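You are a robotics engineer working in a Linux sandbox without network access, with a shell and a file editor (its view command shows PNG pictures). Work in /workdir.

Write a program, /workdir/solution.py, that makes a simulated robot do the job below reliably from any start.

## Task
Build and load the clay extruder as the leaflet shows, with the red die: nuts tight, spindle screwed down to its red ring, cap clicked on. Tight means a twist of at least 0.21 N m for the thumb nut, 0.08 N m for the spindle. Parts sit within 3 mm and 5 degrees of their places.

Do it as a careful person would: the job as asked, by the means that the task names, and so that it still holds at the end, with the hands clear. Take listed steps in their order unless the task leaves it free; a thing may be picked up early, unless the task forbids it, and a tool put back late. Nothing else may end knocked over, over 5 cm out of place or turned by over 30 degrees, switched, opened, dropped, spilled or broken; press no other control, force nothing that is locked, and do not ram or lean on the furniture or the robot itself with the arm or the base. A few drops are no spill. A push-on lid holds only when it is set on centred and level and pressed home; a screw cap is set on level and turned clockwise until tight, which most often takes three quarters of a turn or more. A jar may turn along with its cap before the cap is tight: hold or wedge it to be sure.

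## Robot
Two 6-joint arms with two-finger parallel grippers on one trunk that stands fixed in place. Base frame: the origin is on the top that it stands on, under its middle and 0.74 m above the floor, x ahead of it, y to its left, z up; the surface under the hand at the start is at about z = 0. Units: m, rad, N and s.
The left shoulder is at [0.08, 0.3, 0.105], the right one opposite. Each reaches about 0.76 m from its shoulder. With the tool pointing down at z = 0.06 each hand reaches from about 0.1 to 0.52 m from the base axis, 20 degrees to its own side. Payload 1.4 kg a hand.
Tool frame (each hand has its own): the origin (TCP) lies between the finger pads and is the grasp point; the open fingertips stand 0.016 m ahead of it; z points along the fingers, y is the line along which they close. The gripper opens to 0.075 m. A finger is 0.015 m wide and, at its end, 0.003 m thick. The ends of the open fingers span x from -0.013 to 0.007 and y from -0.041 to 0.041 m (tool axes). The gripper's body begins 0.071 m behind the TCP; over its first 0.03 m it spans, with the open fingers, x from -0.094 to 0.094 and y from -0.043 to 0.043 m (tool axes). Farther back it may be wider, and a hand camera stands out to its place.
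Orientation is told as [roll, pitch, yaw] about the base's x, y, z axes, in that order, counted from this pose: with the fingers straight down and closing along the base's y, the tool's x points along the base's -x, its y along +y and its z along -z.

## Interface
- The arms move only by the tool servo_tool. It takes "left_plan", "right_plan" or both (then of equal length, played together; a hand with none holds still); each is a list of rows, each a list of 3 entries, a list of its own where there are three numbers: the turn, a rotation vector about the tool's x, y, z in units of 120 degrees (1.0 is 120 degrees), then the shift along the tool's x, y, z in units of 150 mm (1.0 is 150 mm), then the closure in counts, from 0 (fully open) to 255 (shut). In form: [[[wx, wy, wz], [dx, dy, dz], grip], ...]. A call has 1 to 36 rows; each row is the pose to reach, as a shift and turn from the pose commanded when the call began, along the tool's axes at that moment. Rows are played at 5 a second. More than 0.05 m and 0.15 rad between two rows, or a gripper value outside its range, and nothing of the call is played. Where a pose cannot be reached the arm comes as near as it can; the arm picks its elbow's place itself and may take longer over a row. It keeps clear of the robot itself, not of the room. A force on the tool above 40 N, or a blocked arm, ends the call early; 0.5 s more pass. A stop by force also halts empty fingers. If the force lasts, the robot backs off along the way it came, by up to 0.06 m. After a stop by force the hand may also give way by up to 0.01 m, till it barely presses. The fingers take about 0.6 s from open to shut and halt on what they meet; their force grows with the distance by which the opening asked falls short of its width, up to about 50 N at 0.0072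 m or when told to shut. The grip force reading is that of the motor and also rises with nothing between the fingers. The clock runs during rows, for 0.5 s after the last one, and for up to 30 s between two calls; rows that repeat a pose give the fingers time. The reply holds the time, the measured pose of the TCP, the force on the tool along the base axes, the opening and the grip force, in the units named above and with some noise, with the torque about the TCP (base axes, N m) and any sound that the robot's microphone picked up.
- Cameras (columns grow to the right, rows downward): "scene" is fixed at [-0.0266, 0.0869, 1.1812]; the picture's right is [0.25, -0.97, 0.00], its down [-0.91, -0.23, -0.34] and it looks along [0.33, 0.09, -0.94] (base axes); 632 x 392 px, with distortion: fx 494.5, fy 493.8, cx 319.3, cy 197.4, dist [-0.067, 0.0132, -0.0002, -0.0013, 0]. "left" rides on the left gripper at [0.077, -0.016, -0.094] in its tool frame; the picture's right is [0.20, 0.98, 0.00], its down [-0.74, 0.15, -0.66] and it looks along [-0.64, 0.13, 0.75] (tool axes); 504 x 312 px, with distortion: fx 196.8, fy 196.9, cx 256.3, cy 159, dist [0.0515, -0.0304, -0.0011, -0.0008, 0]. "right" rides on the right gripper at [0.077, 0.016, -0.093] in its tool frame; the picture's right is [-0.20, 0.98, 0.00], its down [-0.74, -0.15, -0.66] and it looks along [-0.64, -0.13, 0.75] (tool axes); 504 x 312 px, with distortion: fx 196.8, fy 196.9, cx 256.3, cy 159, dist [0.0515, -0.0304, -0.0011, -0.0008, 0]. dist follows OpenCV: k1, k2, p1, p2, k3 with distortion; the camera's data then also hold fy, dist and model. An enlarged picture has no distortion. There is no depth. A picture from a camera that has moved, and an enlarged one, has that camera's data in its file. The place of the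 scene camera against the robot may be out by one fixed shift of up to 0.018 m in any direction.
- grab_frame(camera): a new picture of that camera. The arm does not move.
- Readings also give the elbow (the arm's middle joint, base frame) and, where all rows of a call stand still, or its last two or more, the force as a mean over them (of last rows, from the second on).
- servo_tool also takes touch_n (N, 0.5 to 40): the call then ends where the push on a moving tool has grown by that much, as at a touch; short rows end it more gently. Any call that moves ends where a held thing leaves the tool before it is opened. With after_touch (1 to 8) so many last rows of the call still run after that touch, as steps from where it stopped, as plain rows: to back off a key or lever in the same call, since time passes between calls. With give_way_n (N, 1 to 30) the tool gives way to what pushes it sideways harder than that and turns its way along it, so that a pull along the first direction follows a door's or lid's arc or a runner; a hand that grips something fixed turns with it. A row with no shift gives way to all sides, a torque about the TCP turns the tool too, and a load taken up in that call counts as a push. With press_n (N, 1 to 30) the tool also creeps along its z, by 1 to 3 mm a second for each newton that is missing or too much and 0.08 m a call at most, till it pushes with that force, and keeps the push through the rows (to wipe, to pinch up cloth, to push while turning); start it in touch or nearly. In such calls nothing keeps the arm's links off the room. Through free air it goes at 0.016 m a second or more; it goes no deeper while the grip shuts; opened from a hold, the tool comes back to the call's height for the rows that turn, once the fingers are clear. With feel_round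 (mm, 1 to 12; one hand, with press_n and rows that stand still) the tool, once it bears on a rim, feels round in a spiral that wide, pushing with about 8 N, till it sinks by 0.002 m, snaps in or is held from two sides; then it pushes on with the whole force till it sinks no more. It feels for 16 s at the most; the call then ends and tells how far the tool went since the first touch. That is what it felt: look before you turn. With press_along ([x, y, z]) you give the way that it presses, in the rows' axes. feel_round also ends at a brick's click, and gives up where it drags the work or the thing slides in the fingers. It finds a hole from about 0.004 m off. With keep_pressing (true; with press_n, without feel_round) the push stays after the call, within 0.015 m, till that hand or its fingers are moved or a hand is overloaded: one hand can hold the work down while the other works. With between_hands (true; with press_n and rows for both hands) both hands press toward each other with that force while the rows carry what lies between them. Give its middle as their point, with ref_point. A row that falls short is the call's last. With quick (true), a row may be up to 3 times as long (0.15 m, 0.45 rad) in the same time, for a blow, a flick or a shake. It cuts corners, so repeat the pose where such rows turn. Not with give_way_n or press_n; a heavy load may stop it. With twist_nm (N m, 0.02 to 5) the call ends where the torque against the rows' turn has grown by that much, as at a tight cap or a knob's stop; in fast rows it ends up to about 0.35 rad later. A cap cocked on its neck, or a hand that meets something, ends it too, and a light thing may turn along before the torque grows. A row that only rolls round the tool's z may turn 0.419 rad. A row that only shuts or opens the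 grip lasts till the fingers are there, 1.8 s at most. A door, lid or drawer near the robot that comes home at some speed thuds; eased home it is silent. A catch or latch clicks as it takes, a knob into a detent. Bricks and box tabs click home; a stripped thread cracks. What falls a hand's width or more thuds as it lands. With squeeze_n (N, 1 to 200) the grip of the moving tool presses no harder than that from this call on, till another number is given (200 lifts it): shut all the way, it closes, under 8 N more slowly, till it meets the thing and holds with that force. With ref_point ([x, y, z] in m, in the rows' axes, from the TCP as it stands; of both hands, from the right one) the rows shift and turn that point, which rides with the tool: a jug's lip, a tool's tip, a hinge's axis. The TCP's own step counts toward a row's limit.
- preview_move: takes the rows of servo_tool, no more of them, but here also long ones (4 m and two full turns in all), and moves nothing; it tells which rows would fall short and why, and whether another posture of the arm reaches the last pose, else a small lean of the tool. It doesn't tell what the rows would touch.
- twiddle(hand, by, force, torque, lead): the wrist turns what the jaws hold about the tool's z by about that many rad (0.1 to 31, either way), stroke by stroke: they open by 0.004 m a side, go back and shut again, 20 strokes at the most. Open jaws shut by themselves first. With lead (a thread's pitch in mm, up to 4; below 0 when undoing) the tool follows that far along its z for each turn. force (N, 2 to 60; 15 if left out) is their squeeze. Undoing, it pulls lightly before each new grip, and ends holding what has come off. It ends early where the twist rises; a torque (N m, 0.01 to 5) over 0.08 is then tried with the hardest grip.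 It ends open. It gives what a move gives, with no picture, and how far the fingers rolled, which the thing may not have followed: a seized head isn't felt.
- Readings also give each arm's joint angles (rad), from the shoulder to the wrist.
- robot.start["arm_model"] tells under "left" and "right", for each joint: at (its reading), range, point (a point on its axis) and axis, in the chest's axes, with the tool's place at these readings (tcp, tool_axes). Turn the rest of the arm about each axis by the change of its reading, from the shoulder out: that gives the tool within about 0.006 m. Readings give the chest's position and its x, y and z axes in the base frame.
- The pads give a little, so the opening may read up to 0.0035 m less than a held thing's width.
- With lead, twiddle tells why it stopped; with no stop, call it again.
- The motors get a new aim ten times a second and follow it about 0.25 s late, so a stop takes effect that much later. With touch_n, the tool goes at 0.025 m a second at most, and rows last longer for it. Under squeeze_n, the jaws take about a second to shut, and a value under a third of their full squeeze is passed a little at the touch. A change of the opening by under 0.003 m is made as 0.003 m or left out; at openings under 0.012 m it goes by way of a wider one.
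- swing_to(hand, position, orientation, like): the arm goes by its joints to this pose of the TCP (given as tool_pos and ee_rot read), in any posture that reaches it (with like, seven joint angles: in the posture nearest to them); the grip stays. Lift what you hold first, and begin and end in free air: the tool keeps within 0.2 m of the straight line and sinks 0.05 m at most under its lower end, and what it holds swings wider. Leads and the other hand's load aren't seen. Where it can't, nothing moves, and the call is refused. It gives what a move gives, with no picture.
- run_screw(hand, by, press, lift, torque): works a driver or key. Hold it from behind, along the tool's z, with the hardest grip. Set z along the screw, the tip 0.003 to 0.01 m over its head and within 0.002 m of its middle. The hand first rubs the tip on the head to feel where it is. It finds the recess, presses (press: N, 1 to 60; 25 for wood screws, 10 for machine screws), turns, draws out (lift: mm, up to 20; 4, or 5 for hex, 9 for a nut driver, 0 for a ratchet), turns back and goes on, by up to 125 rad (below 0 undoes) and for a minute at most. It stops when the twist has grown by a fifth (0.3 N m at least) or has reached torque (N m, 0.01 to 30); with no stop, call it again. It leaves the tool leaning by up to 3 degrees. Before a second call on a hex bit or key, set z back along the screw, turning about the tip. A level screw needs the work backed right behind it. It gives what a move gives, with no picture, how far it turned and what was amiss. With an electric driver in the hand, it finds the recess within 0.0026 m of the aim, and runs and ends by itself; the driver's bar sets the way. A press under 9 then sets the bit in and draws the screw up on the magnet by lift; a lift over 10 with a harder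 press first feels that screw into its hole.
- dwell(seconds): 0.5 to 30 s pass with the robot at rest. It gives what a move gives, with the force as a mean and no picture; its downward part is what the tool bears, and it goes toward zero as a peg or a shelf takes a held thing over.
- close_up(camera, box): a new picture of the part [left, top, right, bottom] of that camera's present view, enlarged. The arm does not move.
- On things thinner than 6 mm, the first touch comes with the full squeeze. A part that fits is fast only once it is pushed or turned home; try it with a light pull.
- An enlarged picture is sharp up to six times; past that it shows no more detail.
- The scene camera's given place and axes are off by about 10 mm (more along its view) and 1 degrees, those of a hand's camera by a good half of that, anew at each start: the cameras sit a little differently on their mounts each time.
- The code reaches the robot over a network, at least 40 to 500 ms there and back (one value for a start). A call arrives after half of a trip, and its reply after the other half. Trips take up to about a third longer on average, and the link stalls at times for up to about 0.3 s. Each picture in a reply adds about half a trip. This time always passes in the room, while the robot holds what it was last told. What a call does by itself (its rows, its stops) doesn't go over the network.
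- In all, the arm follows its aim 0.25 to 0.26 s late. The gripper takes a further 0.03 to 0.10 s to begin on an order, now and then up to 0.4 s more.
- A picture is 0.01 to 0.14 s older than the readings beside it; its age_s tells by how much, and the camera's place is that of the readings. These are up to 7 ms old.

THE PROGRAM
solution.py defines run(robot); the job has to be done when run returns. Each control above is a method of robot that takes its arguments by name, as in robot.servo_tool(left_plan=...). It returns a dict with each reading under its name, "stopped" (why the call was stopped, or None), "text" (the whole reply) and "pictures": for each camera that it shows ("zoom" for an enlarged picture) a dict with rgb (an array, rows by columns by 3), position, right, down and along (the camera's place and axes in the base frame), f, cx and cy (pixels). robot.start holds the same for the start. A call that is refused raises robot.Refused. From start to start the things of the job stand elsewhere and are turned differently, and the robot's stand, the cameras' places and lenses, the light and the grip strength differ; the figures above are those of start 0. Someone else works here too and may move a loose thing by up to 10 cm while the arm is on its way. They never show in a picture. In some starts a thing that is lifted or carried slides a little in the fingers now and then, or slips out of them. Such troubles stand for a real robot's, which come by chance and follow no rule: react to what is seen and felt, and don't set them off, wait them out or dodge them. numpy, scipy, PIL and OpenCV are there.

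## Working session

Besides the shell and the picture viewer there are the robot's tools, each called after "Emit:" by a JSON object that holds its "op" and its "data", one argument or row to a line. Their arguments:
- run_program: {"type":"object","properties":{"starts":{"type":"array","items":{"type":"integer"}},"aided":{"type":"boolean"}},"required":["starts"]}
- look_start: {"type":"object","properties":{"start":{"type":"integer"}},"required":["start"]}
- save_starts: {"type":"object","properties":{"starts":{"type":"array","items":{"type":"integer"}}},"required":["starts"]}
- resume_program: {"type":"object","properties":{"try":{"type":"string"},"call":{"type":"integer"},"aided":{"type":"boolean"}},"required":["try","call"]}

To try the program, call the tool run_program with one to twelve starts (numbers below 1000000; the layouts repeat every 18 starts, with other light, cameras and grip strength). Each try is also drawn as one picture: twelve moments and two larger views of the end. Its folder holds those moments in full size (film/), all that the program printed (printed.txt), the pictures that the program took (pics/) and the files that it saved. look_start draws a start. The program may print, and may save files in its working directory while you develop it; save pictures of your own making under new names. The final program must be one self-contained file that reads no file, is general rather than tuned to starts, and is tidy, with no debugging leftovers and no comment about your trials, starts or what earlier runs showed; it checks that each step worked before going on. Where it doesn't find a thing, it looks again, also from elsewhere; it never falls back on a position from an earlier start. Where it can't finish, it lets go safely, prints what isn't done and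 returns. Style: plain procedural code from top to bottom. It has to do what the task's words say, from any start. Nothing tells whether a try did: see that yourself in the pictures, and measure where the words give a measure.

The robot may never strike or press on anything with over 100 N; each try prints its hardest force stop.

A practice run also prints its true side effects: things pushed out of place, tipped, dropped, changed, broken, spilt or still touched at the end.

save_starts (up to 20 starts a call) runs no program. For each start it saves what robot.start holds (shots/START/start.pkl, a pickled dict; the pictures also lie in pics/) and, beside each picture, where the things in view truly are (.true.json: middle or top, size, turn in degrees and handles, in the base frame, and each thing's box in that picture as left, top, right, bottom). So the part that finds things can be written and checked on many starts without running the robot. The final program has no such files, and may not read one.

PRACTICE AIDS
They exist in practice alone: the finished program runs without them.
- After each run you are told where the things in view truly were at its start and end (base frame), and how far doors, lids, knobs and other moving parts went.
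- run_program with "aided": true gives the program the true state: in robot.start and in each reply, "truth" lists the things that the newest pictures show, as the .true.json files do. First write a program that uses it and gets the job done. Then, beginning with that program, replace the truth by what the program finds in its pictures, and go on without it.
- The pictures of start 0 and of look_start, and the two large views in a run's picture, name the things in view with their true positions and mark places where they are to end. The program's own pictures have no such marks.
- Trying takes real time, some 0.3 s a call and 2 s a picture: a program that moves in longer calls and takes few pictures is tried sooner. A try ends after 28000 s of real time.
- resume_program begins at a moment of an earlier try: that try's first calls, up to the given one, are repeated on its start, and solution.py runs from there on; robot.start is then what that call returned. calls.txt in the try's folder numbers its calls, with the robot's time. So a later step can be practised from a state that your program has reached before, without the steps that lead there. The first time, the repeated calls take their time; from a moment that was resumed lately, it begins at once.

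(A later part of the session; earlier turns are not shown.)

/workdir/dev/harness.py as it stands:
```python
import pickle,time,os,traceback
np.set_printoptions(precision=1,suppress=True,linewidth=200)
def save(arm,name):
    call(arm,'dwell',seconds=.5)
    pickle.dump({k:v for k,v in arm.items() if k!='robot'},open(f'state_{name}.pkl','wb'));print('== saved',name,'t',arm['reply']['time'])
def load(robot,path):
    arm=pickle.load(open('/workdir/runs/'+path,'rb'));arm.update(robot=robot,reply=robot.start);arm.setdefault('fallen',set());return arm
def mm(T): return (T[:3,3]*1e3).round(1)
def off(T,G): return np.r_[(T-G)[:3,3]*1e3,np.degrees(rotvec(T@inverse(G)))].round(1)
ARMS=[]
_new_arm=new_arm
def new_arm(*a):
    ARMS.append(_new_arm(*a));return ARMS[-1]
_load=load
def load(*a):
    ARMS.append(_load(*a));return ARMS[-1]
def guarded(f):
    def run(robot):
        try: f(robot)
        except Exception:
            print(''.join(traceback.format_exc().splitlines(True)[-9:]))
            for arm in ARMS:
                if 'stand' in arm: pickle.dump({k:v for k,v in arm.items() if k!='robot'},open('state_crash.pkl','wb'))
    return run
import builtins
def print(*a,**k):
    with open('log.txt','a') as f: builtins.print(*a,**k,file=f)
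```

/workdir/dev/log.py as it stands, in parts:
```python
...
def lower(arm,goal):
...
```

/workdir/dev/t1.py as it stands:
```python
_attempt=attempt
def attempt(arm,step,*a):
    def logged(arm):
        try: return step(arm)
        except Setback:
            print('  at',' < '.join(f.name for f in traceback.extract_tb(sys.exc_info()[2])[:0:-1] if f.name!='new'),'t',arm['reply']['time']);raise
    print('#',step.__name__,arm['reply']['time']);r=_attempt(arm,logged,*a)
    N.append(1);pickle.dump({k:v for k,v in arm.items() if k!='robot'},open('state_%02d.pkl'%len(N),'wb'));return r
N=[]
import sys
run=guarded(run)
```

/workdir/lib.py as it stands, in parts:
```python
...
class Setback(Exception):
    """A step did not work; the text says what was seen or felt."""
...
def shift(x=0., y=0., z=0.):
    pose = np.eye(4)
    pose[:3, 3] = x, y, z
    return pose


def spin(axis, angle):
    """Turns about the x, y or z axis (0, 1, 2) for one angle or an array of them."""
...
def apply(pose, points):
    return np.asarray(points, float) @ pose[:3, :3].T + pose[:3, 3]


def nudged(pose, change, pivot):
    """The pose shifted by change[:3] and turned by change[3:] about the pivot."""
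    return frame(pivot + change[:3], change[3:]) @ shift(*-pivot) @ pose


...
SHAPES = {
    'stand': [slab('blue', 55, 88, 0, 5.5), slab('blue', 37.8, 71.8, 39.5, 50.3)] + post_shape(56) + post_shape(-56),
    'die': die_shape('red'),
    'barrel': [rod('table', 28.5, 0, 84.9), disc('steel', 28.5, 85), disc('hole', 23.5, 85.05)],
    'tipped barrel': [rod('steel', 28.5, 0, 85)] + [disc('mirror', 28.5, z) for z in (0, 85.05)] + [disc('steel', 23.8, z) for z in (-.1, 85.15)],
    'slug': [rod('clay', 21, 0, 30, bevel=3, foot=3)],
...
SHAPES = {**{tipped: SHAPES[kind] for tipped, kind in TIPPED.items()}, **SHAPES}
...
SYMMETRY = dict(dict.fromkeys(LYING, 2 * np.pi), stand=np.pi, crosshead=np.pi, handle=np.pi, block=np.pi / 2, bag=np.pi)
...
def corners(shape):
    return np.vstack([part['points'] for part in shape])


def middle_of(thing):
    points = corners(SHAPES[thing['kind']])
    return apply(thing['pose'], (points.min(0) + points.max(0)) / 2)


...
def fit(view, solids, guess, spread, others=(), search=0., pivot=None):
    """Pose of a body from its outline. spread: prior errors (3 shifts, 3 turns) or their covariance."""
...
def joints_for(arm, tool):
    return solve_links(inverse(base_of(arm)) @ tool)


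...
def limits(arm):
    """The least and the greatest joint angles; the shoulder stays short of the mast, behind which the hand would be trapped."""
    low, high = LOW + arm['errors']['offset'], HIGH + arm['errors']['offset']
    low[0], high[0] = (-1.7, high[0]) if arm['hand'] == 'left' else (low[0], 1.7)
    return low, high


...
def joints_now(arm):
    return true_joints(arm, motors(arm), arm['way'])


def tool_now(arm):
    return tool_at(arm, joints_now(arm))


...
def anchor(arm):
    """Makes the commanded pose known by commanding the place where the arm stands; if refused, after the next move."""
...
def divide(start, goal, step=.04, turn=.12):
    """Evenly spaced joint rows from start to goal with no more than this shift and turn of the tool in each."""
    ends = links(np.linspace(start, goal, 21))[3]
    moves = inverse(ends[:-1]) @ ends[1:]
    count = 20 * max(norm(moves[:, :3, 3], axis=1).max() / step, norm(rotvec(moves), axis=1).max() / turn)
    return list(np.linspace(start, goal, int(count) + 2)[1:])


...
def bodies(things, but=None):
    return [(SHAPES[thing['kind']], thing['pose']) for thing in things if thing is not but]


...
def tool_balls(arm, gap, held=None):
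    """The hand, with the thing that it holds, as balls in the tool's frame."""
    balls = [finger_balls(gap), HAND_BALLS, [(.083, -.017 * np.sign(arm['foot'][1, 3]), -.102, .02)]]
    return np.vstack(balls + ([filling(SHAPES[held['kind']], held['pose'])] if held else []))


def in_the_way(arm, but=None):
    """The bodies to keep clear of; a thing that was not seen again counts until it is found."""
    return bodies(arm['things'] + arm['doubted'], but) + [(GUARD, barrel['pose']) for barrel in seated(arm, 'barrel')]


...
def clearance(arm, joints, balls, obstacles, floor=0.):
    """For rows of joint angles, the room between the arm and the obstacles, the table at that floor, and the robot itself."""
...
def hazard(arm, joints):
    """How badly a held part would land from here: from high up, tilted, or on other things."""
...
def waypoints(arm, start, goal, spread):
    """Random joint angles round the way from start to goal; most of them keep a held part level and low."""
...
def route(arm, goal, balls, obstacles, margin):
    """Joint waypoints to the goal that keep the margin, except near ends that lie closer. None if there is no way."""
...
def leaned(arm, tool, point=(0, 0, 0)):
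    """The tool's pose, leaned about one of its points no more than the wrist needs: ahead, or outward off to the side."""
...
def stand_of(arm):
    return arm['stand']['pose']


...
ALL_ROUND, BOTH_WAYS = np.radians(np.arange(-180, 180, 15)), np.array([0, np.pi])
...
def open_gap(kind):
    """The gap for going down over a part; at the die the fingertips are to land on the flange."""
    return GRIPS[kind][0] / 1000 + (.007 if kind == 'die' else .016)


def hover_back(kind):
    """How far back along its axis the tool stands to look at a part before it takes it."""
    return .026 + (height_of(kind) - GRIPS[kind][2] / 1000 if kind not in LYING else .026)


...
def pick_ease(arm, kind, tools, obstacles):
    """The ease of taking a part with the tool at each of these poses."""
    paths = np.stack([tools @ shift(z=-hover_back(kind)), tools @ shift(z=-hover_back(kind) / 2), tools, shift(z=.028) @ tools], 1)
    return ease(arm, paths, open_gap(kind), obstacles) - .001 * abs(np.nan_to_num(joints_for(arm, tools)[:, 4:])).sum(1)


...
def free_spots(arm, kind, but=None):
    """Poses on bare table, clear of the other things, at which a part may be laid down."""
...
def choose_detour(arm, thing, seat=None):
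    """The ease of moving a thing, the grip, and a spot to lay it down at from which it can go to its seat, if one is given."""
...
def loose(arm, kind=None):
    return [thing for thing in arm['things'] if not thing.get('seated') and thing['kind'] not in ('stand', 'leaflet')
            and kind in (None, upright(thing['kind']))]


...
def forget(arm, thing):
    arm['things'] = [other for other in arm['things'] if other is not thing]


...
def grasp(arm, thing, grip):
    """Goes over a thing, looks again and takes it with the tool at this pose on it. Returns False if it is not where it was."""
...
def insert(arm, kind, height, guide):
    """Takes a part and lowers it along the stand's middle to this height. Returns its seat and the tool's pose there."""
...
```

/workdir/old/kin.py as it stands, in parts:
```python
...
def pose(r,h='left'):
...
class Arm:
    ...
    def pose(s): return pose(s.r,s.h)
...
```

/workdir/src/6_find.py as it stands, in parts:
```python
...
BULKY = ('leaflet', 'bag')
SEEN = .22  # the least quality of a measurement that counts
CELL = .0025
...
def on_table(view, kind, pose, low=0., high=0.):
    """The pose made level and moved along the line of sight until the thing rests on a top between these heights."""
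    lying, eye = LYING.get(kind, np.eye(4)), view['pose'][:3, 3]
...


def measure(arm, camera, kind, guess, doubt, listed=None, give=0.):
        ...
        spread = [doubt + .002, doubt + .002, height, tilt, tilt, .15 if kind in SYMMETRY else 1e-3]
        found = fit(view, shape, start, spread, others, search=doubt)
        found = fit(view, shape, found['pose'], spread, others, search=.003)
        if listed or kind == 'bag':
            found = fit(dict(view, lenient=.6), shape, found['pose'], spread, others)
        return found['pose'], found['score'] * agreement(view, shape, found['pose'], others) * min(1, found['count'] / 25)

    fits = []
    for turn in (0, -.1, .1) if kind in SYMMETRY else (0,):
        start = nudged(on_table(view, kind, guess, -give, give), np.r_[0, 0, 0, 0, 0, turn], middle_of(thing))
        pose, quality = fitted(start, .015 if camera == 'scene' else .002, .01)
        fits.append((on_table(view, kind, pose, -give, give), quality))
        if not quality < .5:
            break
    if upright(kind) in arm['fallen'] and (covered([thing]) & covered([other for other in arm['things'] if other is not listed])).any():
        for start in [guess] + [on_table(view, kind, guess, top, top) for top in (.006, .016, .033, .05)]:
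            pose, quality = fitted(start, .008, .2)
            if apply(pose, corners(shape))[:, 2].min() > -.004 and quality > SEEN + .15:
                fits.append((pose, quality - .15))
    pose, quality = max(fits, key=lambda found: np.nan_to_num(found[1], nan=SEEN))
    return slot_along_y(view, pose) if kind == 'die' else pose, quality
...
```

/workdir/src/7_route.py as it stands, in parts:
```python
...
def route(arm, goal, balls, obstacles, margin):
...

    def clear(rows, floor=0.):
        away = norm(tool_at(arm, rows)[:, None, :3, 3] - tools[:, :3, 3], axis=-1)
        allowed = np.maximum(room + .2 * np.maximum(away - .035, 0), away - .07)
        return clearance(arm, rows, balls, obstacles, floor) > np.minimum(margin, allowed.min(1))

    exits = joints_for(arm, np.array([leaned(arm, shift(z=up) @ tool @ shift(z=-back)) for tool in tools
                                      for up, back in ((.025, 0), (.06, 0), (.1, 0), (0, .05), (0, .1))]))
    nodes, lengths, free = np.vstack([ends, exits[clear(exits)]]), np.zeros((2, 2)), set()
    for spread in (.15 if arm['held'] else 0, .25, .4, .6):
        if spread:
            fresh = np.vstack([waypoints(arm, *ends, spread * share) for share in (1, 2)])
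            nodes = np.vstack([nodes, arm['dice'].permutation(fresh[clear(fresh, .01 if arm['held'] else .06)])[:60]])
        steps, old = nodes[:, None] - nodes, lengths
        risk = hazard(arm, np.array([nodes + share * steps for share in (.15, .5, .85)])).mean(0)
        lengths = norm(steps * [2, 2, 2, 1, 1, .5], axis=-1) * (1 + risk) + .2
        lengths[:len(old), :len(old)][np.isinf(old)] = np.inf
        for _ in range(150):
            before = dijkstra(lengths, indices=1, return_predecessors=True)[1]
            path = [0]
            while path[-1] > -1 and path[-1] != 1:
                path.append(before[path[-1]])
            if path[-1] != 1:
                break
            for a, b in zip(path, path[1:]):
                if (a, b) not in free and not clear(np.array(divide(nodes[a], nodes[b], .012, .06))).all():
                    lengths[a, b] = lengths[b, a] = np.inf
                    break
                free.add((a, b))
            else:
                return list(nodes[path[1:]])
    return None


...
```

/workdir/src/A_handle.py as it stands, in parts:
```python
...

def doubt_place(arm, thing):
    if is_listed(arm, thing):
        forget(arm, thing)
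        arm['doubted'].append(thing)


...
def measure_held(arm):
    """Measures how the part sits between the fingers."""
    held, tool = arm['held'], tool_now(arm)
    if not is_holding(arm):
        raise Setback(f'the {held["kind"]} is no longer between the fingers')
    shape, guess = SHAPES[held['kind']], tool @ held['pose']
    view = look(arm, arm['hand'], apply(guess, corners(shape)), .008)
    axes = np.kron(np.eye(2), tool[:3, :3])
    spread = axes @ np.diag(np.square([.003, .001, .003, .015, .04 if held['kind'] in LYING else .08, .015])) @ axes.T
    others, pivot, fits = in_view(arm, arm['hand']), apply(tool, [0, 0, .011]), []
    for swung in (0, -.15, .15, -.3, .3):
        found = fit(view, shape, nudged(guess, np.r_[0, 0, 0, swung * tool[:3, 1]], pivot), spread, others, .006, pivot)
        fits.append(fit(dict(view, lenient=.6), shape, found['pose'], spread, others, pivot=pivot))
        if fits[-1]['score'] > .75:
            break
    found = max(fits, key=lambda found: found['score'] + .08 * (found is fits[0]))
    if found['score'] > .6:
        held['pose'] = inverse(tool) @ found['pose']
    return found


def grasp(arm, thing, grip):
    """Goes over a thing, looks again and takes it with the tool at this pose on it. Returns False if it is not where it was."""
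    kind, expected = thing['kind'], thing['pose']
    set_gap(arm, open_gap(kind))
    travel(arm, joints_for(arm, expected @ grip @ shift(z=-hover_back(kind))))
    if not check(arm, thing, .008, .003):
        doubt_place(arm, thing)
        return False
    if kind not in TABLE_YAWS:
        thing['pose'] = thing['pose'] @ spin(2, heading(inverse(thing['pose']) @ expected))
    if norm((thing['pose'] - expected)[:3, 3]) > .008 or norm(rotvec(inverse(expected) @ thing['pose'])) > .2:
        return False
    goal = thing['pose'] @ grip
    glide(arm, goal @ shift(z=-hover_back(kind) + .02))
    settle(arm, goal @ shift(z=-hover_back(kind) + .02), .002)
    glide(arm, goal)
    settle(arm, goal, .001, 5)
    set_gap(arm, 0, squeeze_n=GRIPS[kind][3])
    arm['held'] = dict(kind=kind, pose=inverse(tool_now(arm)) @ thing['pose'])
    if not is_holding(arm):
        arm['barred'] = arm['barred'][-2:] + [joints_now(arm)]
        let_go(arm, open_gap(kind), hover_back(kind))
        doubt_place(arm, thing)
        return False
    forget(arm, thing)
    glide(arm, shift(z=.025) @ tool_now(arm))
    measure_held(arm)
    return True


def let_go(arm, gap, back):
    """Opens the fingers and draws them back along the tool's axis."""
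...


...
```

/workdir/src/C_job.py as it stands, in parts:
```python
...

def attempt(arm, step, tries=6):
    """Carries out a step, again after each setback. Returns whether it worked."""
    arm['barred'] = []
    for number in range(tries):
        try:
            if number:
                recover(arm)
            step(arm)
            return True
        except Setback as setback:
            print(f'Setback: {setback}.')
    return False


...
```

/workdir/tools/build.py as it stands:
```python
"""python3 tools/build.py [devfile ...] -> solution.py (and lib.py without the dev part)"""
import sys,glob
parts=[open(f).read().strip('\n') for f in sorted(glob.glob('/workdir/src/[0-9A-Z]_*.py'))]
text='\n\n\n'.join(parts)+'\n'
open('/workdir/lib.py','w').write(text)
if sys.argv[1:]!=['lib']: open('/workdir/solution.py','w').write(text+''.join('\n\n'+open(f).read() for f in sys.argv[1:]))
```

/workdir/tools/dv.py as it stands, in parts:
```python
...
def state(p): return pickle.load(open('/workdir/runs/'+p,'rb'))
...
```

View /tmp/m.png

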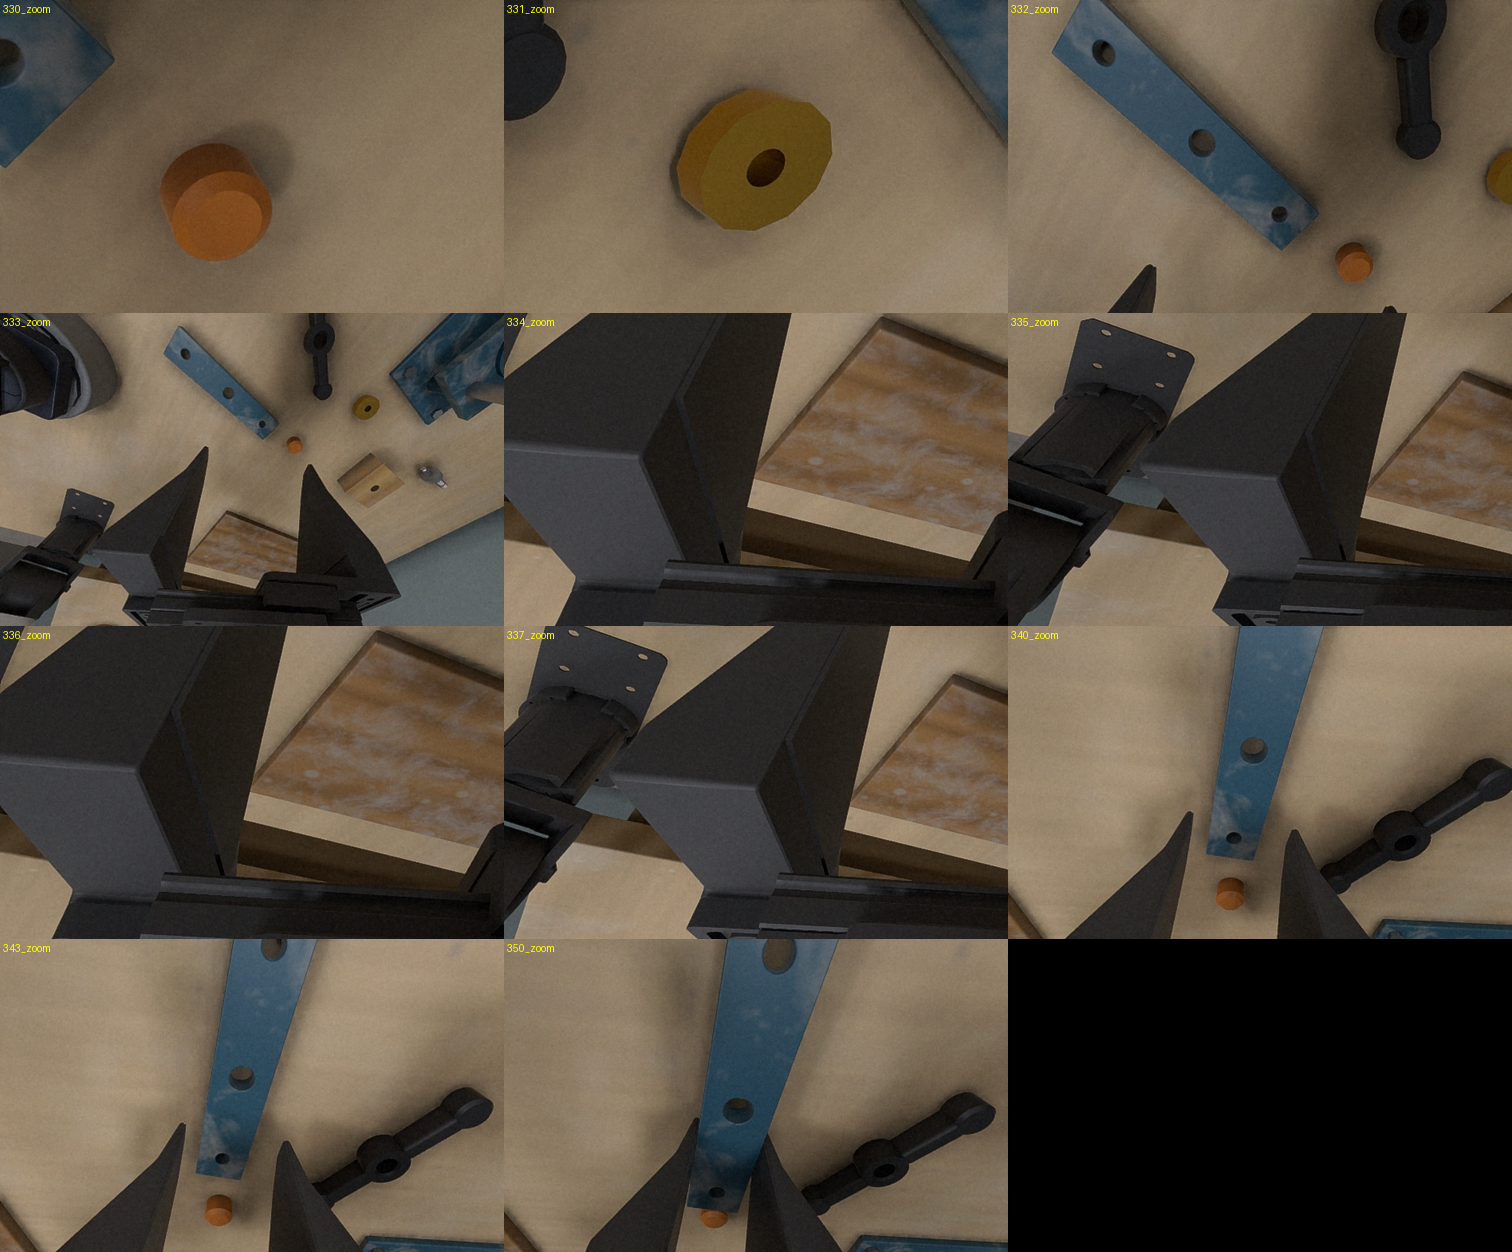

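```bash
cd /workdir && python3 - <<'E'
import glob,numpy as np,collections,re
Q=collections.defaultdict(list)
for f in glob.glob('runs/05[017]_*/checks.txt'):
    if 'start43' in f: continue
    for l in open(f):
        a=l.split()
        if a[3]!='nan': Q[a[1],a[2]].append(float(a[3]))
for k in sorted(Q):
    if len(Q[k])>10: print(k,len(Q[k]),np.percentile(Q[k],[0,5,25,50,75]).round(2))
H=collections.defaultdict(list)
for f in glob.glob('runs/05[017]_*/log.txt'):
    for l in open(f):
        m=re.match(r'\s+held \d+ (.*) gap .* fit (\S+)/',l)
        if m: H[m[1]].append(float(m[2]))
for k in H: print('held',k,len(H[k]),np.percentile(H[k],[0,5,25,50,75]).round(2))
E
ls runs/057_start51/state*; cat > /tmp/a.py <<'E'
import sys;sys.path.insert(0,'/workdir/tools')
from dv import *
arm=state('057_start51/state_12.pkl');print(arm['held'] and arm['held']['kind'],joints_now(arm),limits(arm),tool_now(arm)[:3,3],arm['barred'])
balls=tool_balls(arm,.027,arm['held']);q=joints_now(arm)
print(clearance(arm,q,balls,[]))
for t in arm['things']+arm['doubted']: print(t['kind'],t['pose'][:3,3],clearance(arm,q,balls,bodies([t])))
print(apply(tool_now(arm)@arm['held']['pose'],corners(SHAPES['handle']))[:,2].min())
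E
python3 /tmp/a.py
```

```text
('bag', '0.012') 29 [0.01 0.03 0.39 0.42 0.44]
('barrel', '0.008') 35 [0.05 0.26 0.29 0.34 0.42]
('barrel', '0.012') 67 [0.23 0.25 0.34 0.4  0.5 ]
('block', '0.012') 111 [0.43 0.5  0.56 0.6  0.64]
('cap', '0.008') 31 [0.   0.33 0.5  0.62 0.68]
('cap', '0.012') 136 [0.58 0.68 0.73 0.77 0.8 ]
('crosshead', '0.008') 33 [0.06 0.6  0.63 0.65 0.68]
('crosshead', '0.012') 116 [0.39 0.45 0.62 0.67 0.7 ]
('die', '0.008') 102 [0.   0.24 0.28 0.66 0.77]
('die', '0.012') 106 [0.33 0.45 0.54 0.75 0.8 ]
('green_die', '0.012') 119 [0.54 0.63 0.65 0.67 0.68]
('handle', '0.008') 90 [0.24 0.37 0.52 0.65 0.71]
('handle', '0.012') 178 [0.   0.54 0.58 0.63 0.69]
('nut', '0.008') 79 [0.   0.5  0.62 0.66 0.7 ]
('nut', '0.012') 180 [0.15 0.72 0.76 0.78 0.8 ]
('piston', '0.008') 34 [0.   0.48 0.76 0.81 0.84]
('piston', '0.012') 109 [0.59 0.63 0.75 0.8  0.83]
('slug', '0.008') 64 [0.28 0.3  0.38 0.4  0.43]
('slug', '0.012') 173 [0.28 0.36 0.41 0.46 0.49]
('spindle', '0.008') 79 [0.1  0.3  0.38 0.43 0.48]
('spindle', '0.012') 144 [0.   0.28 0.4  0.45 0.47]
('yellow_die', '0.012') 139 [0.55 0.7  0.74 0.75 0.77]
held die 116 [0.87 0.9  0.92 0.94 0.96]
held barrel 101 [0.74 0.77 0.8  0.82 0.84]
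held slug 198 [0.6  0.68 0.81 0.9  0.93]
held piston 99 [0.68 0.82 0.88 0.91 0.94]
held crosshead 99 [0.49 0.81 0.93 0.95 0.98]
held nut 202 [0.67 0.83 0.89 0.92 0.95]
held spindle 115 [0.34 0.59 0.68 0.73 0.82]
held handle 118 [0.18 0.73 0.89 0.95 0.99]
held cap 88 [0.81 0.85 0.89 0.91 0.94]
held tipped nut 1 [0.82 0.82 0.82 0.82 0.82]
runs/057_start51/state_01.pkl
runs/057_start51/state_02.pkl
runs/057_start51/state_03.pkl
runs/057_start51/state_04.pkl
runs/057_start51/state_05.pkl
runs/057_start51/state_06.pkl
runs/057_start51/state_07.pkl
runs/057_start51/state_08.pkl
runs/057_start51/state_09.pkl
runs/057_start51/state_10.pkl
runs/057_start51/state_11.pkl
runs/057_start51/state_12.pkl
runs/057_start51/state_13.pkl
runs/057_start51/state_14.pkl
handle [ 1.1   0.29  2.18  1.26 -0.46  0.63] (array([-2.5 , -1.53,  0.57, -1.55, -1.55, -2.09]), array([1.7 , 2.06, 3.05, 1.52, 1.53, 2.03])) [ 0.22 -0.21  0.05] []
[0.02]
stand [ 0.36 -0.2  -0.  ] [0.02]
leaflet [0.57 0.03 0.  ] [0.02]
green die [0.27 0.11 0.  ] [0.02]
yellow die [ 0.26 -0.07  0.  ] [0.02]
cap [ 0.2 -0.4  0. ] [0.02]
block [ 0.43 -0.4   0.  ] [0.02]
die [ 0.36 -0.2   0.05] [0.02]
barrel [ 0.36 -0.2   0.06] [0.02]
slug [ 0.36 -0.2   0.07] [0.02]
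slug [ 0.36 -0.2   0.1 ] [0.02]
piston [ 0.36 -0.2   0.13] [0.02]
crosshead [ 0.36 -0.2   0.17] [0.02]
nut [ 0.36 -0.14  0.18] [0.02]
nut [ 0.36 -0.26  0.18] [0.02]
spindle [ 0.36 -0.2   0.17] [0.02]
0.023022589641058556
```

```bash
cd /workdir && cat > /tmp/a.py <<'E'
import sys;sys.path.insert(0,'/workdir/tools')
from dv import *
import lib
arm=state('057_start51/state_12.pkl')
balls=tool_balls(arm,.027,arm['held']);q=joints_now(arm);ob=in_the_way(arm)
kind='handle';spots=free_spots(arm,kind)
tools = np.vstack([spots @ spin(2, yaw) @ inverse(arm['held']['pose']) for yaw in BOTH_WAYS])
e=pick_ease(arm,kind,tools,ob);goal=tools[e.argmax()];print(e.max(),goal[:3,3])
g=joints_for(arm,shift(z=.025)@goal);print(q,g,clearance(arm,np.array([q,g]),balls,ob))
t=tool_now(arm)
for up,back in ((.025,0),(.06,0),(.1,0),(0,.05),(0,.1)):
    j=joints_for(arm,leaned(arm,shift(z=up)@t@shift(z=-back)));print(up,back,j,clearance(arm,j,balls,ob),clearance(arm,np.array(divide(q,j,.012,.06)),balls,ob).min())
for sp in (.15,.3,.5,.8):
    w=waypoints(arm,q,g,sp);c=clearance(arm,w,balls,ob,.01);print(sp,(c>.025).mean(),(c>.0075).mean())
for m in (.025,.0125,.0075):
    t0=time.time();print(route(arm,g,balls,ob,m),time.time()-t0)
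print(clearance(arm,np.array(divide(q,g,.012,.06)),balls,ob)*1e3)
E
python3 /tmp/a.py
```

```text
0.010839284679222108 [ 0.08 -0.13  0.03]
[ 1.1   0.29  2.18  1.26 -0.46  0.63] [ 0.8   0.23  2.26  1.23  0.52 -0.64] [0.02 0.03]
0.025 0 [ 1.1   0.24  2.14  1.36 -0.47  0.63] [0.05] 0.031371082208734684
0.06 0 [ 1.11  0.17  2.07  1.49 -0.49  0.6 ] [0.08] 0.03278215862310427
0.1 0 [ 1.09  0.12  1.95  1.66 -0.47  0.63] [-1.] -1.0
0 0.05 [ 1.18  0.31  1.99  1.46 -0.42  0.55] [0.06] 0.030118617612776587
0 0.1 [ 1.25  0.36  1.77  1.66 -0.38  0.5 ] [-1.] -1.0
0.15 0.23 0.25333333333333335
0.3 0.12333333333333334 0.15666666666666668
0.5 0.1 0.13666666666666666
0.8 0.08666666666666667 0.10333333333333333
None 5.519684076309204
None 5.577094554901123
None 5.815295696258545
[ 20.36  16.89  13.6   10.51   7.63   4.97   2.53   0.32  -1.65  -4.82 -12.13 -18.14 -27.58 -26.47 -28.18 -28.82 -28.86 -30.26 -35.09 -40.32 -39.73 -39.97 -41.77 -44.09 -24.36  -4.15   8.04
  11.01  14.2   17.61  21.21  25.  ]
```

```bash
cd /workdir && cat > tools/rb.py <<'E'
import sys;sys.path.insert(0,'/workdir/tools')
from dv import *
import lib
cases=[]
try: cases=pickle.load(open('/tmp/cases.pkl','rb'))
except Exception:
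    rng=np.random.default_rng(1)
    arm=state('057_start51/state_12.pkl');ob=in_the_way(arm);q=joints_now(arm)
    for _ in range(3):
        spots=free_spots(arm,'handle');tools=np.vstack([spots@spin(2,y)@inverse(arm['held']['pose']) for y in BOTH_WAYS])
        cases.append((arm,q,joints_for(arm,shift(z=.025)@tools[pick_ease(arm,'handle',tools,ob).argmax()])))
    for f in sorted(glob.glob('runs/05[17]_*/state_11.pkl'))[::2]:
        for kind in ('handle','spindle'):
            arm=pickle.load(open(f,'rb'));arm.setdefault('fallen',set());L=loose(arm,kind)
            if not L: continue
            th=L[0]
            room,grip,spot=choose_detour(arm,th,stand_of(arm)@shift(z=.2385 if kind=='handle' else .177))
            if room<0: continue
            forget(arm,th);arm['held']=dict(kind=kind,pose=inverse(grip))
            cases.append((arm,joints_for(arm,shift(z=.025)@th['pose']@grip),joints_for(arm,shift(z=.025)@spot@grip)))
    pickle.dump(cases,open('/tmp/cases.pkl','wb'))
tot=0
for arm,q,g in cases:
    lib.joints_now=lambda a:q
    balls=tool_balls(arm,.027,arm['held']);t0=time.time();p=lib.route(arm,g,balls,in_the_way(arm),.025);t=time.time()-t0;tot+=t
    if p:
        rows=np.vstack([divide(a,b,.02,.06) for a,b in zip([q]+p,p)]);print('%d/%d/%.0f/%.0fs'%(len(p),len(rows),hazard(arm,rows).sum(),t),end='  ')
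    else: print('NONE/%.0fs'%t,end='  ')
print(tot)
E
python3 tools/rb.py
```

```text
NONE/6s  NONE/6s  NONE/6s  4/45/73/0s  6/77/8/7s  3/41/30/2s  NONE/10s  3/25/2/0s  5/38/21/1s  3/33/11/0s  3/32/10/4s  4/71/7/1s  2/39/4/0s  2/28/0/0s  43.13660407066345
```

```bash
cd /workdir && cp src/7_route.py /tmp/7.py && python3 - <<'E'
import sys; sys.path.insert(0,'tools'); from sub import sub
sub('src/7_route.py','''    nodes, lengths, free = np.vstack([ends, exits[clear(exits)]]), np.zeros((2, 2)), set()
    for spread in (.15 if arm['held'] else 0, .25, .4, .6):''','''    nodes, tested = np.vstack([ends, exits[clear(exits)]]), {}
    for spread, neighbours in ((.15 if arm['held'] else 0, 99), (.25, 12), (.4, 8), (.6, 6)):''')
sub('src/7_route.py','''        steps, old = nodes[:, None] - nodes, lengths
        risk = hazard(arm, np.array([nodes + share * steps for share in (.15, .5, .85)])).mean(0)
        lengths = norm(steps * [2, 2, 2, 1, 1, .5], axis=-1) * (1 + risk) + .2
        lengths[:len(old), :len(old)][np.isinf(old)] = np.inf
        for _ in range(150):''','''        steps = nodes[:, None] - nodes
        risk = hazard(arm, np.array([nodes + share * steps for share in (.15, .5, .85)])).mean(0)
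        lengths = norm(steps * [2, 2, 2, 1, 1, .5], axis=-1)
        for (a, b), free in tested.items():
            lengths[a, b] = lengths[a, b] if free else np.inf
        near = lengths.argsort(1).argsort(1) <= neighbours
        lengths = np.where(near | near.T, lengths * (1 + risk) + .2, np.inf)
        for _ in range(200):''')
sub('src/7_route.py','''                if (a, b) not in free and not clear(np.array(divide(nodes[a], nodes[b], .012, .06))).all():
                    lengths[a, b] = lengths[b, a] = np.inf
                    break
                free.add((a, b))
''','''                if (a, b) not in tested:
                    tested[a, b] = tested[b, a] = clear(np.array(divide(nodes[a], nodes[b], .012, .06))).all()
                if not tested[a, b]:
                    lengths[a, b] = lengths[b, a] = np.inf
                    break
''')
E
python3 tools/build.py lib; python3 tools/rb.py
```

```text
5/80/749/2s  6/65/587/2s  6/53/300/2s  4/45/73/0s  9/91/60/4s  9/60/49/2s  18/116/85/5s  3/25/2/0s  5/38/21/1s  3/33/11/0s  11/83/415/4s  4/71/7/0s  2/39/4/0s  2/28/0/0s  22.270328760147095
```

```bash
cd /workdir && for S in "((.15 if arm['held'] else 0, 999), (.25, 999), (.25, 16), (.4, 12), (.6, 8))" "((.15 if arm['held'] else 0, 999), (.25, 40), (.3, 24), (.4, 16), (.6, 8))"; do python3 - "$S" <<'E'
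import re,sys
s=open('src/7_route.py').read()
s=re.sub(r"for spread, neighbours in .*:\n","for spread, neighbours in "+sys.argv[1]+":\n",s);open('src/7_route.py','w').write(s)
E
python3 tools/build.py lib; python3 tools/rb.py; done
```

```text
5/80/749/4s  6/66/619/4s  7/72/615/4s  4/45/73/0s  10/91/14/7s  3/41/30/2s  14/105/36/8s  3/25/2/0s  5/38/21/1s  3/33/11/0s  9/92/485/6s  4/71/7/1s  2/39/4/0s  2/28/0/0s  37.38346314430237
5/81/745/4s  3/42/39/2s  3/41/41/2s  4/45/73/0s  5/75/55/5s  3/41/30/2s  17/144/126/6s  3/25/2/0s  5/38/21/1s  3/33/11/0s  6/70/746/6s  4/71/7/0s  2/39/4/0s  2/28/0/0s  29.555965423583984
```

```bash
cd /workdir && python3 - <<'E'
import sys; sys.path.insert(0,'tools'); from sub import sub
sub('src/6_find.py','''    for turn in (0, -.1, .1) if kind in SYMMETRY else (0,):
        start = nudged(on_table(view, kind, guess, -give, give), np.r_[0, 0, 0, 0, 0, turn], middle_of(thing))
''','''    for slide, turn in [(0, 0)] + [(0, -.1), (0, .1)] * (kind in SYMMETRY) + SLIDES * (kind in LONG):
        start = nudged(on_table(view, kind, guess, -give, give) @ shift(slide), np.r_[0, 0, 0, 0, 0, turn], middle_of(thing))
''')
sub('src/6_find.py',"if not quality < .5:","if not quality < .55:")
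sub('src/6_find.py','''SEEN = .22''','''LONG = ('crosshead', 'handle')  # their sides fit anywhere along them, so fits also start from these slides, with no turn
SLIDES = [(slide, 0) for slide in (-.01, .01, -.02, .02, -.03, .03)]
SEEN = .22''')
sub('src/A_handle.py','''    for swung in (0, -.15, .15, -.3, .3):
        found = fit(view, shape, nudged(guess, np.r_[0, 0, 0, swung * tool[:3, 1]], pivot), spread, others, .006, pivot)
''','''    for slide, swung in [(0, swung) for swung in (0, -.15, .15, -.3, .3)] + SLIDES * (held['kind'] in LONG):
        start = nudged(guess @ shift(slide), np.r_[0, 0, 0, swung * tool[:3, 1]], pivot)
        found = fit(view, shape, start, spread, others, .006, pivot)
''')
sub('src/A_handle.py','''        let_go(arm, open_gap(kind), hover_back(kind))
        doubt_place(arm, thing)
        return False
''','''        doubt_place(arm, thing)
        let_go(arm, open_gap(kind), hover_back(kind))
        raise Setback(f'the fingers have missed the {kind}')
''')
sub('src/C_job.py',"def attempt(arm, step, tries=6):","def attempt(arm, step, tries=8):")
E
tools/show.sh 057 150 | awk '/start43|start51/{p=0;next} /^===/{p=1} p' | grep -v "^  detour\|^  laid\|^\[\|^[0-9]* \|HEARD\|  ring\|^# [a-z_]* [0-9.]* $\|The extruder" | sed -E 's/(# [a-z_]+ [0-9.]+ )+(# [a-z_]+ [0-9.]+)/\2/' | grep -v "^# " | head -90
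```

```text
=== runs/057_start38 889 2301.4 s servo_tool
Setback: the arm was stopped on its way (stopped in row 5 (left hand): the held thing left the tool; the commanded pose is now the measured one).
Setback: the arm was stopped on its way (out of reach).
Setback: a pose is out of reach.
Setback: the nut is no longer between the fingers.
116.. 8! 116.. 60! 73! 94! [True 0.51 2]   guide crosshead [ 0.1 -0.6 -0.8] 0.89/49
=== runs/057_start39 814 1968.6 s servo_tool
120.. 121 120.. 121 74~ 67~ [True 0.82 0]   inspect nut [ 0.7  1.4 -1.1 -0.2  0.3  0. ] 0.95/105 []
116.. 107! 116.. 98! 116.. 6! 114! 116 116 109! 79! 116 [True 0.60 2]   guide crosshead [ 0.4  1.6 -0.6] 0.67/77
=== runs/057_start41 892 1988.3 s servo_tool
116.. 115 115 115 116 116 116 115.. 116 115 116 116 115 115 116 [True 0.36 3]   guide crosshead [ 0.4  1.  -0.6] 0.74/52
Setback: the arm was stopped on its way (out of reach).
=== runs/057_start42 1077 2431.3 s servo_tool
108.. 109 108.. 109 108 109 108 109 108 109 78~ 47~ 51~ 47~ [True 0.88 16]   inspect nut [ 0.5 -3.3 -2.5 -0.1  0.2 -0. ] 0.85/95 []
108.. 107 108 108 [True 0.54 2]   guide crosshead [ 0.6 -0.8 -1. ] 0.75/48
=== runs/057_start44 800 2044.8 s servo_tool
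111! 116 116 116 115 116 116 115 116.. 115 116.. 1! 116 115 115 [True 0.64 2]   guide crosshead [0.1 0.8 0.6] 0.96/72
=== runs/057_start45 822 2322.1 s servo_tool
118! 127 128.. 127! 128 128 127 127! 125! 33! 34! [True 0.61 1]   inspect nut [-1.   0.1 -0.6 -1.1  0.2  0. ] 0.98/107 []
128.. 118! 128 127! 128 129 128 129 104! 129 127 128 127 81! 108~ 16! 16! [True 0.68 16]   inspect nut [ 0.3  0.9 -0.6 -0.2  0.3 -0. ] 0.96/105 []
120.. 121 120 [True 0.43 3]   guide crosshead [-0.1  0.3 -0. ] 0.67/42
=== runs/057_start48 775 1889.8 s servo_tool
120.. 118! 120.. 113! 120.. 105! 117! 120 120 67! 69! [True 0.39 3]   guide crosshead [ 0.1  1.2 -0. ] 0.70/49
=== runs/057_start49 811 1931.8 s servo_tool
120.. [True 0.43 3]   guide crosshead [-0.1 -0.1 -0.5] 0.81/44
=== runs/057_start50 875 2272.7 s servo_tool
120.. 119 119 120 120 119 120 119 120.. 61! 49~ 53~ 23! [True 0.88 23]   inspect nut [ 0.2  0.2 -0.5 -0.7  0.8  0. ] 0.99/107 []
120.. 5! 120 117! 120 120 120 105! 120 120 120 107! 120.. [False 0.09 115] 120 [False 0.08 115] 120 [True 0.40 50]   guide crosshead [ 0.1  0.1 -0.4] 
=== runs/057_start52 844 2131.4 s servo_tool
128.. 127 128 129 12! 82! 14! 87~ [True 0.91 16]   inspect nut [-0.6  1.3 -0.4 -0.9  0.4 -0. ] 0.97/107 []
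128.. 122! 128 128 128 127 15! 88! 117~ [True 0.73 16]   inspect nut [ 0.9  1.9 -0.8 -0.   0.2  0. ] 0.95/104 []
109! 116 116 116 4! 116.. 4! 114! 107! 3! [False 0.08 115] 116 116 2! 116 116 116 3! 116 116 8! 116.. [True 0.40 3]   guide crosshead [-0.2  1.3 -0.3]
```

```bash
cd /workdir && grep -B7 -A4 "Setback" runs/057_start38/log.txt | grep -v "kept$" | cut -c1-170; echo; grep -B6 -A6 "Setback" runs/057_start41/log.txt | grep -v "kept$"| cut -c1-170; echo; grep "^# \|FORGOT\|grasp.*False\|lower.*n=[3-9]\|lower.*n=1[0-9]" runs/057_start42/log.txt | cut -c1-90
```

```text
  lower crosshead n=1 sight [ 0.9  0.5 -2.1] [ 0.6 -0.5  9.3] >4 [ 0.5 -1.   2.8] >-2 [ 0.9 -0.5 -2.1  0.1  0.3 -0.2] [ 0.5  0.4 -0.6]
  inspect crosshead [ 0.2 -0.8  0.5 -0.  -1.9 -0.5] 0.97/103 []
# fasten_nut 514.1
  held 538 nut gap 27.8 fit 0.95/130 [-1.1 -0.2  9.9] lean 30.1 side 0.5 
  grasp 521 nut True lean 30 [408.9 -50.6  -2.3] at -0 yaw -45  gap 27.8
  STOP stopped in row 5 (left hand): the held thing left the tool; the comman 541.9
  at travel < bring < start_thread < screw_in < fasten_nut t 543.0
Setback: the arm was stopped on its way (stopped in row 5 (left hand): the held thing left the tool; the commanded pose is now the measured one).
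  NOT HOLDING nut 0.0
  fallen 550 left nut listed 0.73 [503. 137.   8.] tilt 0 
--
  fallen 1038 left tipped nut listed 0.71 [445. -10.  15.] tilt 90 
  detour tipped nut room -2.7 lean 58 [67.9 98.6  0. ]
  fallen 1046 left tipped nut listed 0.46 [447. -11.  12.] tilt 90 
  held 1064 tipped nut gap 27.4 fit 0.82/106 [ 0.9 -0.2  9.5] lean -57.9 side 0.1 
  grasp 1038 tipped nut True lean 58 [447.8 -19.2  11.7] at 3 yaw 180  gap 27.4
  at travel < lay_down < take < start_thread < screw_in < fasten_nut t 1076.7
Setback: the arm was stopped on its way (out of reach).
Setback: a pose is out of reach.
  fallen 1096 left nut  0.77 [ 54. 476.   8.] tilt 0 
  fallen 1096 left tipped nut  0.25 [ 52. 471.  15.] tilt 90 
  fallen 1096 left tipped nut  0.25 [233. 420.  15.] tilt 90 
  fallen 1096 left tipped nut  0.12 [237. 446.  15.] tilt 90 
  fallen 1096 left nut  0.11 [238. 442.   8.] tilt 0 
  fallen 1115 left nut listed 0.79 [ 57. 476.   8.] tilt 0 
  fallen 1121 left nut listed 0.59 [ 56. 477.   8.] tilt 0 
  STOP stopped in row 6 (left hand): the held thing left the tool; the comman 1130.2
  NOT HOLDING nut 0.0
  at measure_held < grasp < take < start_thread < screw_in < fasten_nut t 1131.3
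Setback: the nut is no longer between the fingers.
  NOT HOLDING nut 0.0
  fallen 1139 left nut  0.74 [ 57. 480.   8.] tilt 0 
  fallen 1139 left tipped nut  0.15 [ 53. 479.  15.] tilt 90 
  fallen 1146 left nut listed 0.73 [ 57. 479.   8.] tilt 0 

  ring 3.5 []
# seat_handle 1787.7
  detour handle room 10.0 lean 24 [147.8  75.1   0. ]
  held 1818 handle gap 27.0 fit 0.87/123 [ 2.  -0.  15.4] lean -23.3 side 1.7 
  grasp 1794 handle True lean 24 [ 307.  -309.9   -1.1] at -1 yaw 180  gap 27.0
  at travel < lay_down < take < insert < seat_handle t 1823.7
Setback: the arm was stopped on its way (out of reach).
  laid [  46.4 -492.1   25.9]
  held 1858 handle gap 27.0 fit 0.99/142 [-0.7 -0.  13.7] lean 35.4 side -0.3 
  grasp 1841 handle True lean 36 [  49.8 -488.7    0.7] at 2 yaw 180  gap 27.0
  held 1871 handle gap 27.0 fit 0.95/135 [-0.8 -0.1 13.9] lean 35.3 side -0.8 
  held 1873 handle gap 27.0 fit 0.97/138 [-0.7 -0.  13.8] lean 35.4 side -0.8 
  guide crosshead [ 0.7 -0.  -0.5] 1.00/55

# calibrate 49.4
# take_stock 160.0
# seat_die 160.0
# seat_barrel 250.7
# load_slug 294.8
# load_slug 340.8
# seat_piston 383.8
# seat_crosshead 448.3
  lower crosshead n=11 sight [ 2.8 -0.2 -0.1] [-0.5 -0.   9.3] >4 [-1.   0.5  5.5] >-2 [-1
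# fasten_nut 643.8
  lower nut n=6 sight [ 0.2 -1.3 -0.8] [ 0.4  1.8 12.1] >5 [0.3 1.9 6.9] >-2 [0.2 1.3 7. ]
# fasten_nut 1200.0
  lower nut n=4 sight [ 1.1 -1.2 -1.4] [ 0.9  1.3 10.9] >5 [-0.4  1.   5.5] >-2 [-0.6  1.6
# fasten_spindle 1678.9
# seat_handle 2232.2
# square_handle 2344.6
# click_cap 2363.7
# stand_back 2427.2
```

```bash
cd /workdir && cat > dev/t2.py <<'E'
def run(robot):
    arm=load(robot,'057_start43/state_07.pkl');anchor(arm)
    attempt(arm,seat_crosshead)
run=guarded(run)
E
python3 tools/build.py dev/harness.py dev/log.py dev/t2.py; grep -n " 448.7 s" runs/057_start43/calls.txt; grep -n " 2177.2 s" runs/057_start51/calls.txt; python3 -c "
import pickle
print(pickle.load(open('runs/057_start43/state_07.pkl','rb'))['reply']['time'])"
```

```text
287:287 448.7 s servo_tool
836:836 2177.2 s servo_tool
448.7
```

Emit:
{"op": "resume_program", "data": {
  "try": "057_start43",
  "call": 287
}}

```text
start 43: the program ran to its end; ended at 498 s after 32 calls; force stops 0; side effects: none; picture: runs/058_start43/film.png
truly, at the start (base frame, m): strap die middle [0.232, 0.298, 0.008], turned -24.0 degrees; extruder barrel middle [0.149, 0.429, 0.043], turned 46.0 degrees; clay slug middle [0.473, 0.282, 0.015], turned -59.0 degrees; clay slug middle [0.362, 0.603, 0.015], turned -4.0 degrees; piston middle [0.463, 0.561, 0.018], turned 74.0 degrees; crosshead middle [0.158, 0.078, 0.007], turned -6.0 degrees; wing handle middle [0.207, 0.179, 0.009], turned -36.0 degrees; thumb nut middle [0.464, 0.361, 0.008], turned 102.0 degrees; thumb nut middle [0.311, 0.169, 0.008], turned 78.0 degrees; spindle middle [0.524, 0.174, 0.013], turned 5.0 degrees; lock cap middle [0.274, 0.073, 0.009], turned 115.0 degrees; long ware board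 middle [0.48, -0.2, 0.006], turned -88.0 degrees; star die middle [0.255, 0.43, 0.008], turned -70.0 degrees; spindle block middle [0.425, 0.1, 0.017], turned -90.0 degrees; leaflet middle [0.636, 0.525, 0.133], turned -89.0 degrees; coil die middle [0.265, 0.61, 0.008], turned -70.0 degrees
truly, at the end (base frame, m): strap die middle [0.36, 0.3, 0.06], turned -92.0 degrees; extruder barrel middle [0.36, 0.3, 0.105], turned -45.0 degrees; clay slug middle [0.359, 0.299, 0.113], turned -88.0 degrees; clay slug middle [0.361, 0.302, 0.083], turned -51.0 degrees; piston middle [0.359, 0.3, 0.146], turned 74.0 degrees; crosshead middle [0.359, 0.3, 0.174], turned 90.0 degrees; wing handle middle [0.207, 0.179, 0.009], turned -36.0 degrees; thumb nut middle [0.464, 0.361, 0.008], turned 102.0 degrees; thumb nut middle [0.311, 0.169, 0.008], turned 78.0 degrees; spindle middle [0.524, 0.174, 0.013], turned 5.0 degrees; lock cap middle [0.274, 0.073, 0.009], turned 115.0 degrees; star die middle [0.255, 0.43, 0.008], turned -70.0 degrees; spindle block middle [0.425, 0.1, 0.017], turned -90.0 degrees; leaflet middle [0.636, 0.525, 0.133], turned -89.0 degrees; coil die middle [0.265, 0.61, 0.008], turned -70.0 degrees
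```

```bash
cd /workdir && cut -c1-200 runs/058_start43/log.txt; cat runs/058_start43/checks.txt
```

```text
  not seen handle kept
  held 477 crosshead gap 31.7 fit 0.95/204 [ 0.1 -0.2  9.7] lean -0.4 side -0.2 
  grasp 456 crosshead True lean 0 [146.1  77.3  -0.3] at 0 yaw 180  gap 31.7
  held 487 crosshead gap 31.7 fit 0.96/136 [-0.1 -0.1 10.2] lean -0.7 side 0.0 
  held 489 crosshead gap 31.7 fit 0.99/140 [ 0.1 -0.2 10.1] lean -0.6 side 0.2 
  guide stand [0.4 0.  0.2] 1.00/65
  lower crosshead n=1 sight [-0.  -0.9 -3.5] [-0.5  0.3  8.9] >4 [ 0.6 -0.3  3.7] >-2 [ 0.9  0.  -3.5 -0.1  0.2 -0.1] [ 0.3 -1.  -1.9]
  inspect crosshead [-0.3  0.4 -1.1  0.6 -0.1  0. ] 1.00/101 []
456 cap 0.012 0.84 1.6 -13.5 -0.0
456 nut 0.012 0.76 1.2 -0.7 -0.0
456 crosshead 0.012 0.57 -39.8 -9.4 0.0
456 handle 0.012 nan 0.0 0.0 0.0
467 crosshead 0.008 0.72 0.2 0.5 -0.3
```

```bash
cd /workdir && python3 tools/build.py dev/harness.py dev/log.py dev/t1.py; cat > tools/brief.sh <<'E'
#!/bin/bash
# usage: brief.sh NNN -> only the unusual lines of a batch
cd /workdir
for d in runs/$1_*; do echo "=== $d $(tail -1 $d/calls.txt | cut -d' ' -f1-3) $(tail -1 $d/log.txt | cut -c1-60)"; grep "Setback\|^  at \|FORGOT\|grasp.*False\|lower.*n=[5-9]\|lower.*n=1[0-9]\|Error\|line [0-9]\|held.* fit 0\.[0-5]" $d/log.txt | sed 's/the arm was stopped on its way/STOP/;s/; the commanded pose.*//' | cut -c1-${2:-100} | head -${3:-12}; done
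E
chmod +x tools/brief.sh
```

```text
(no output)
```

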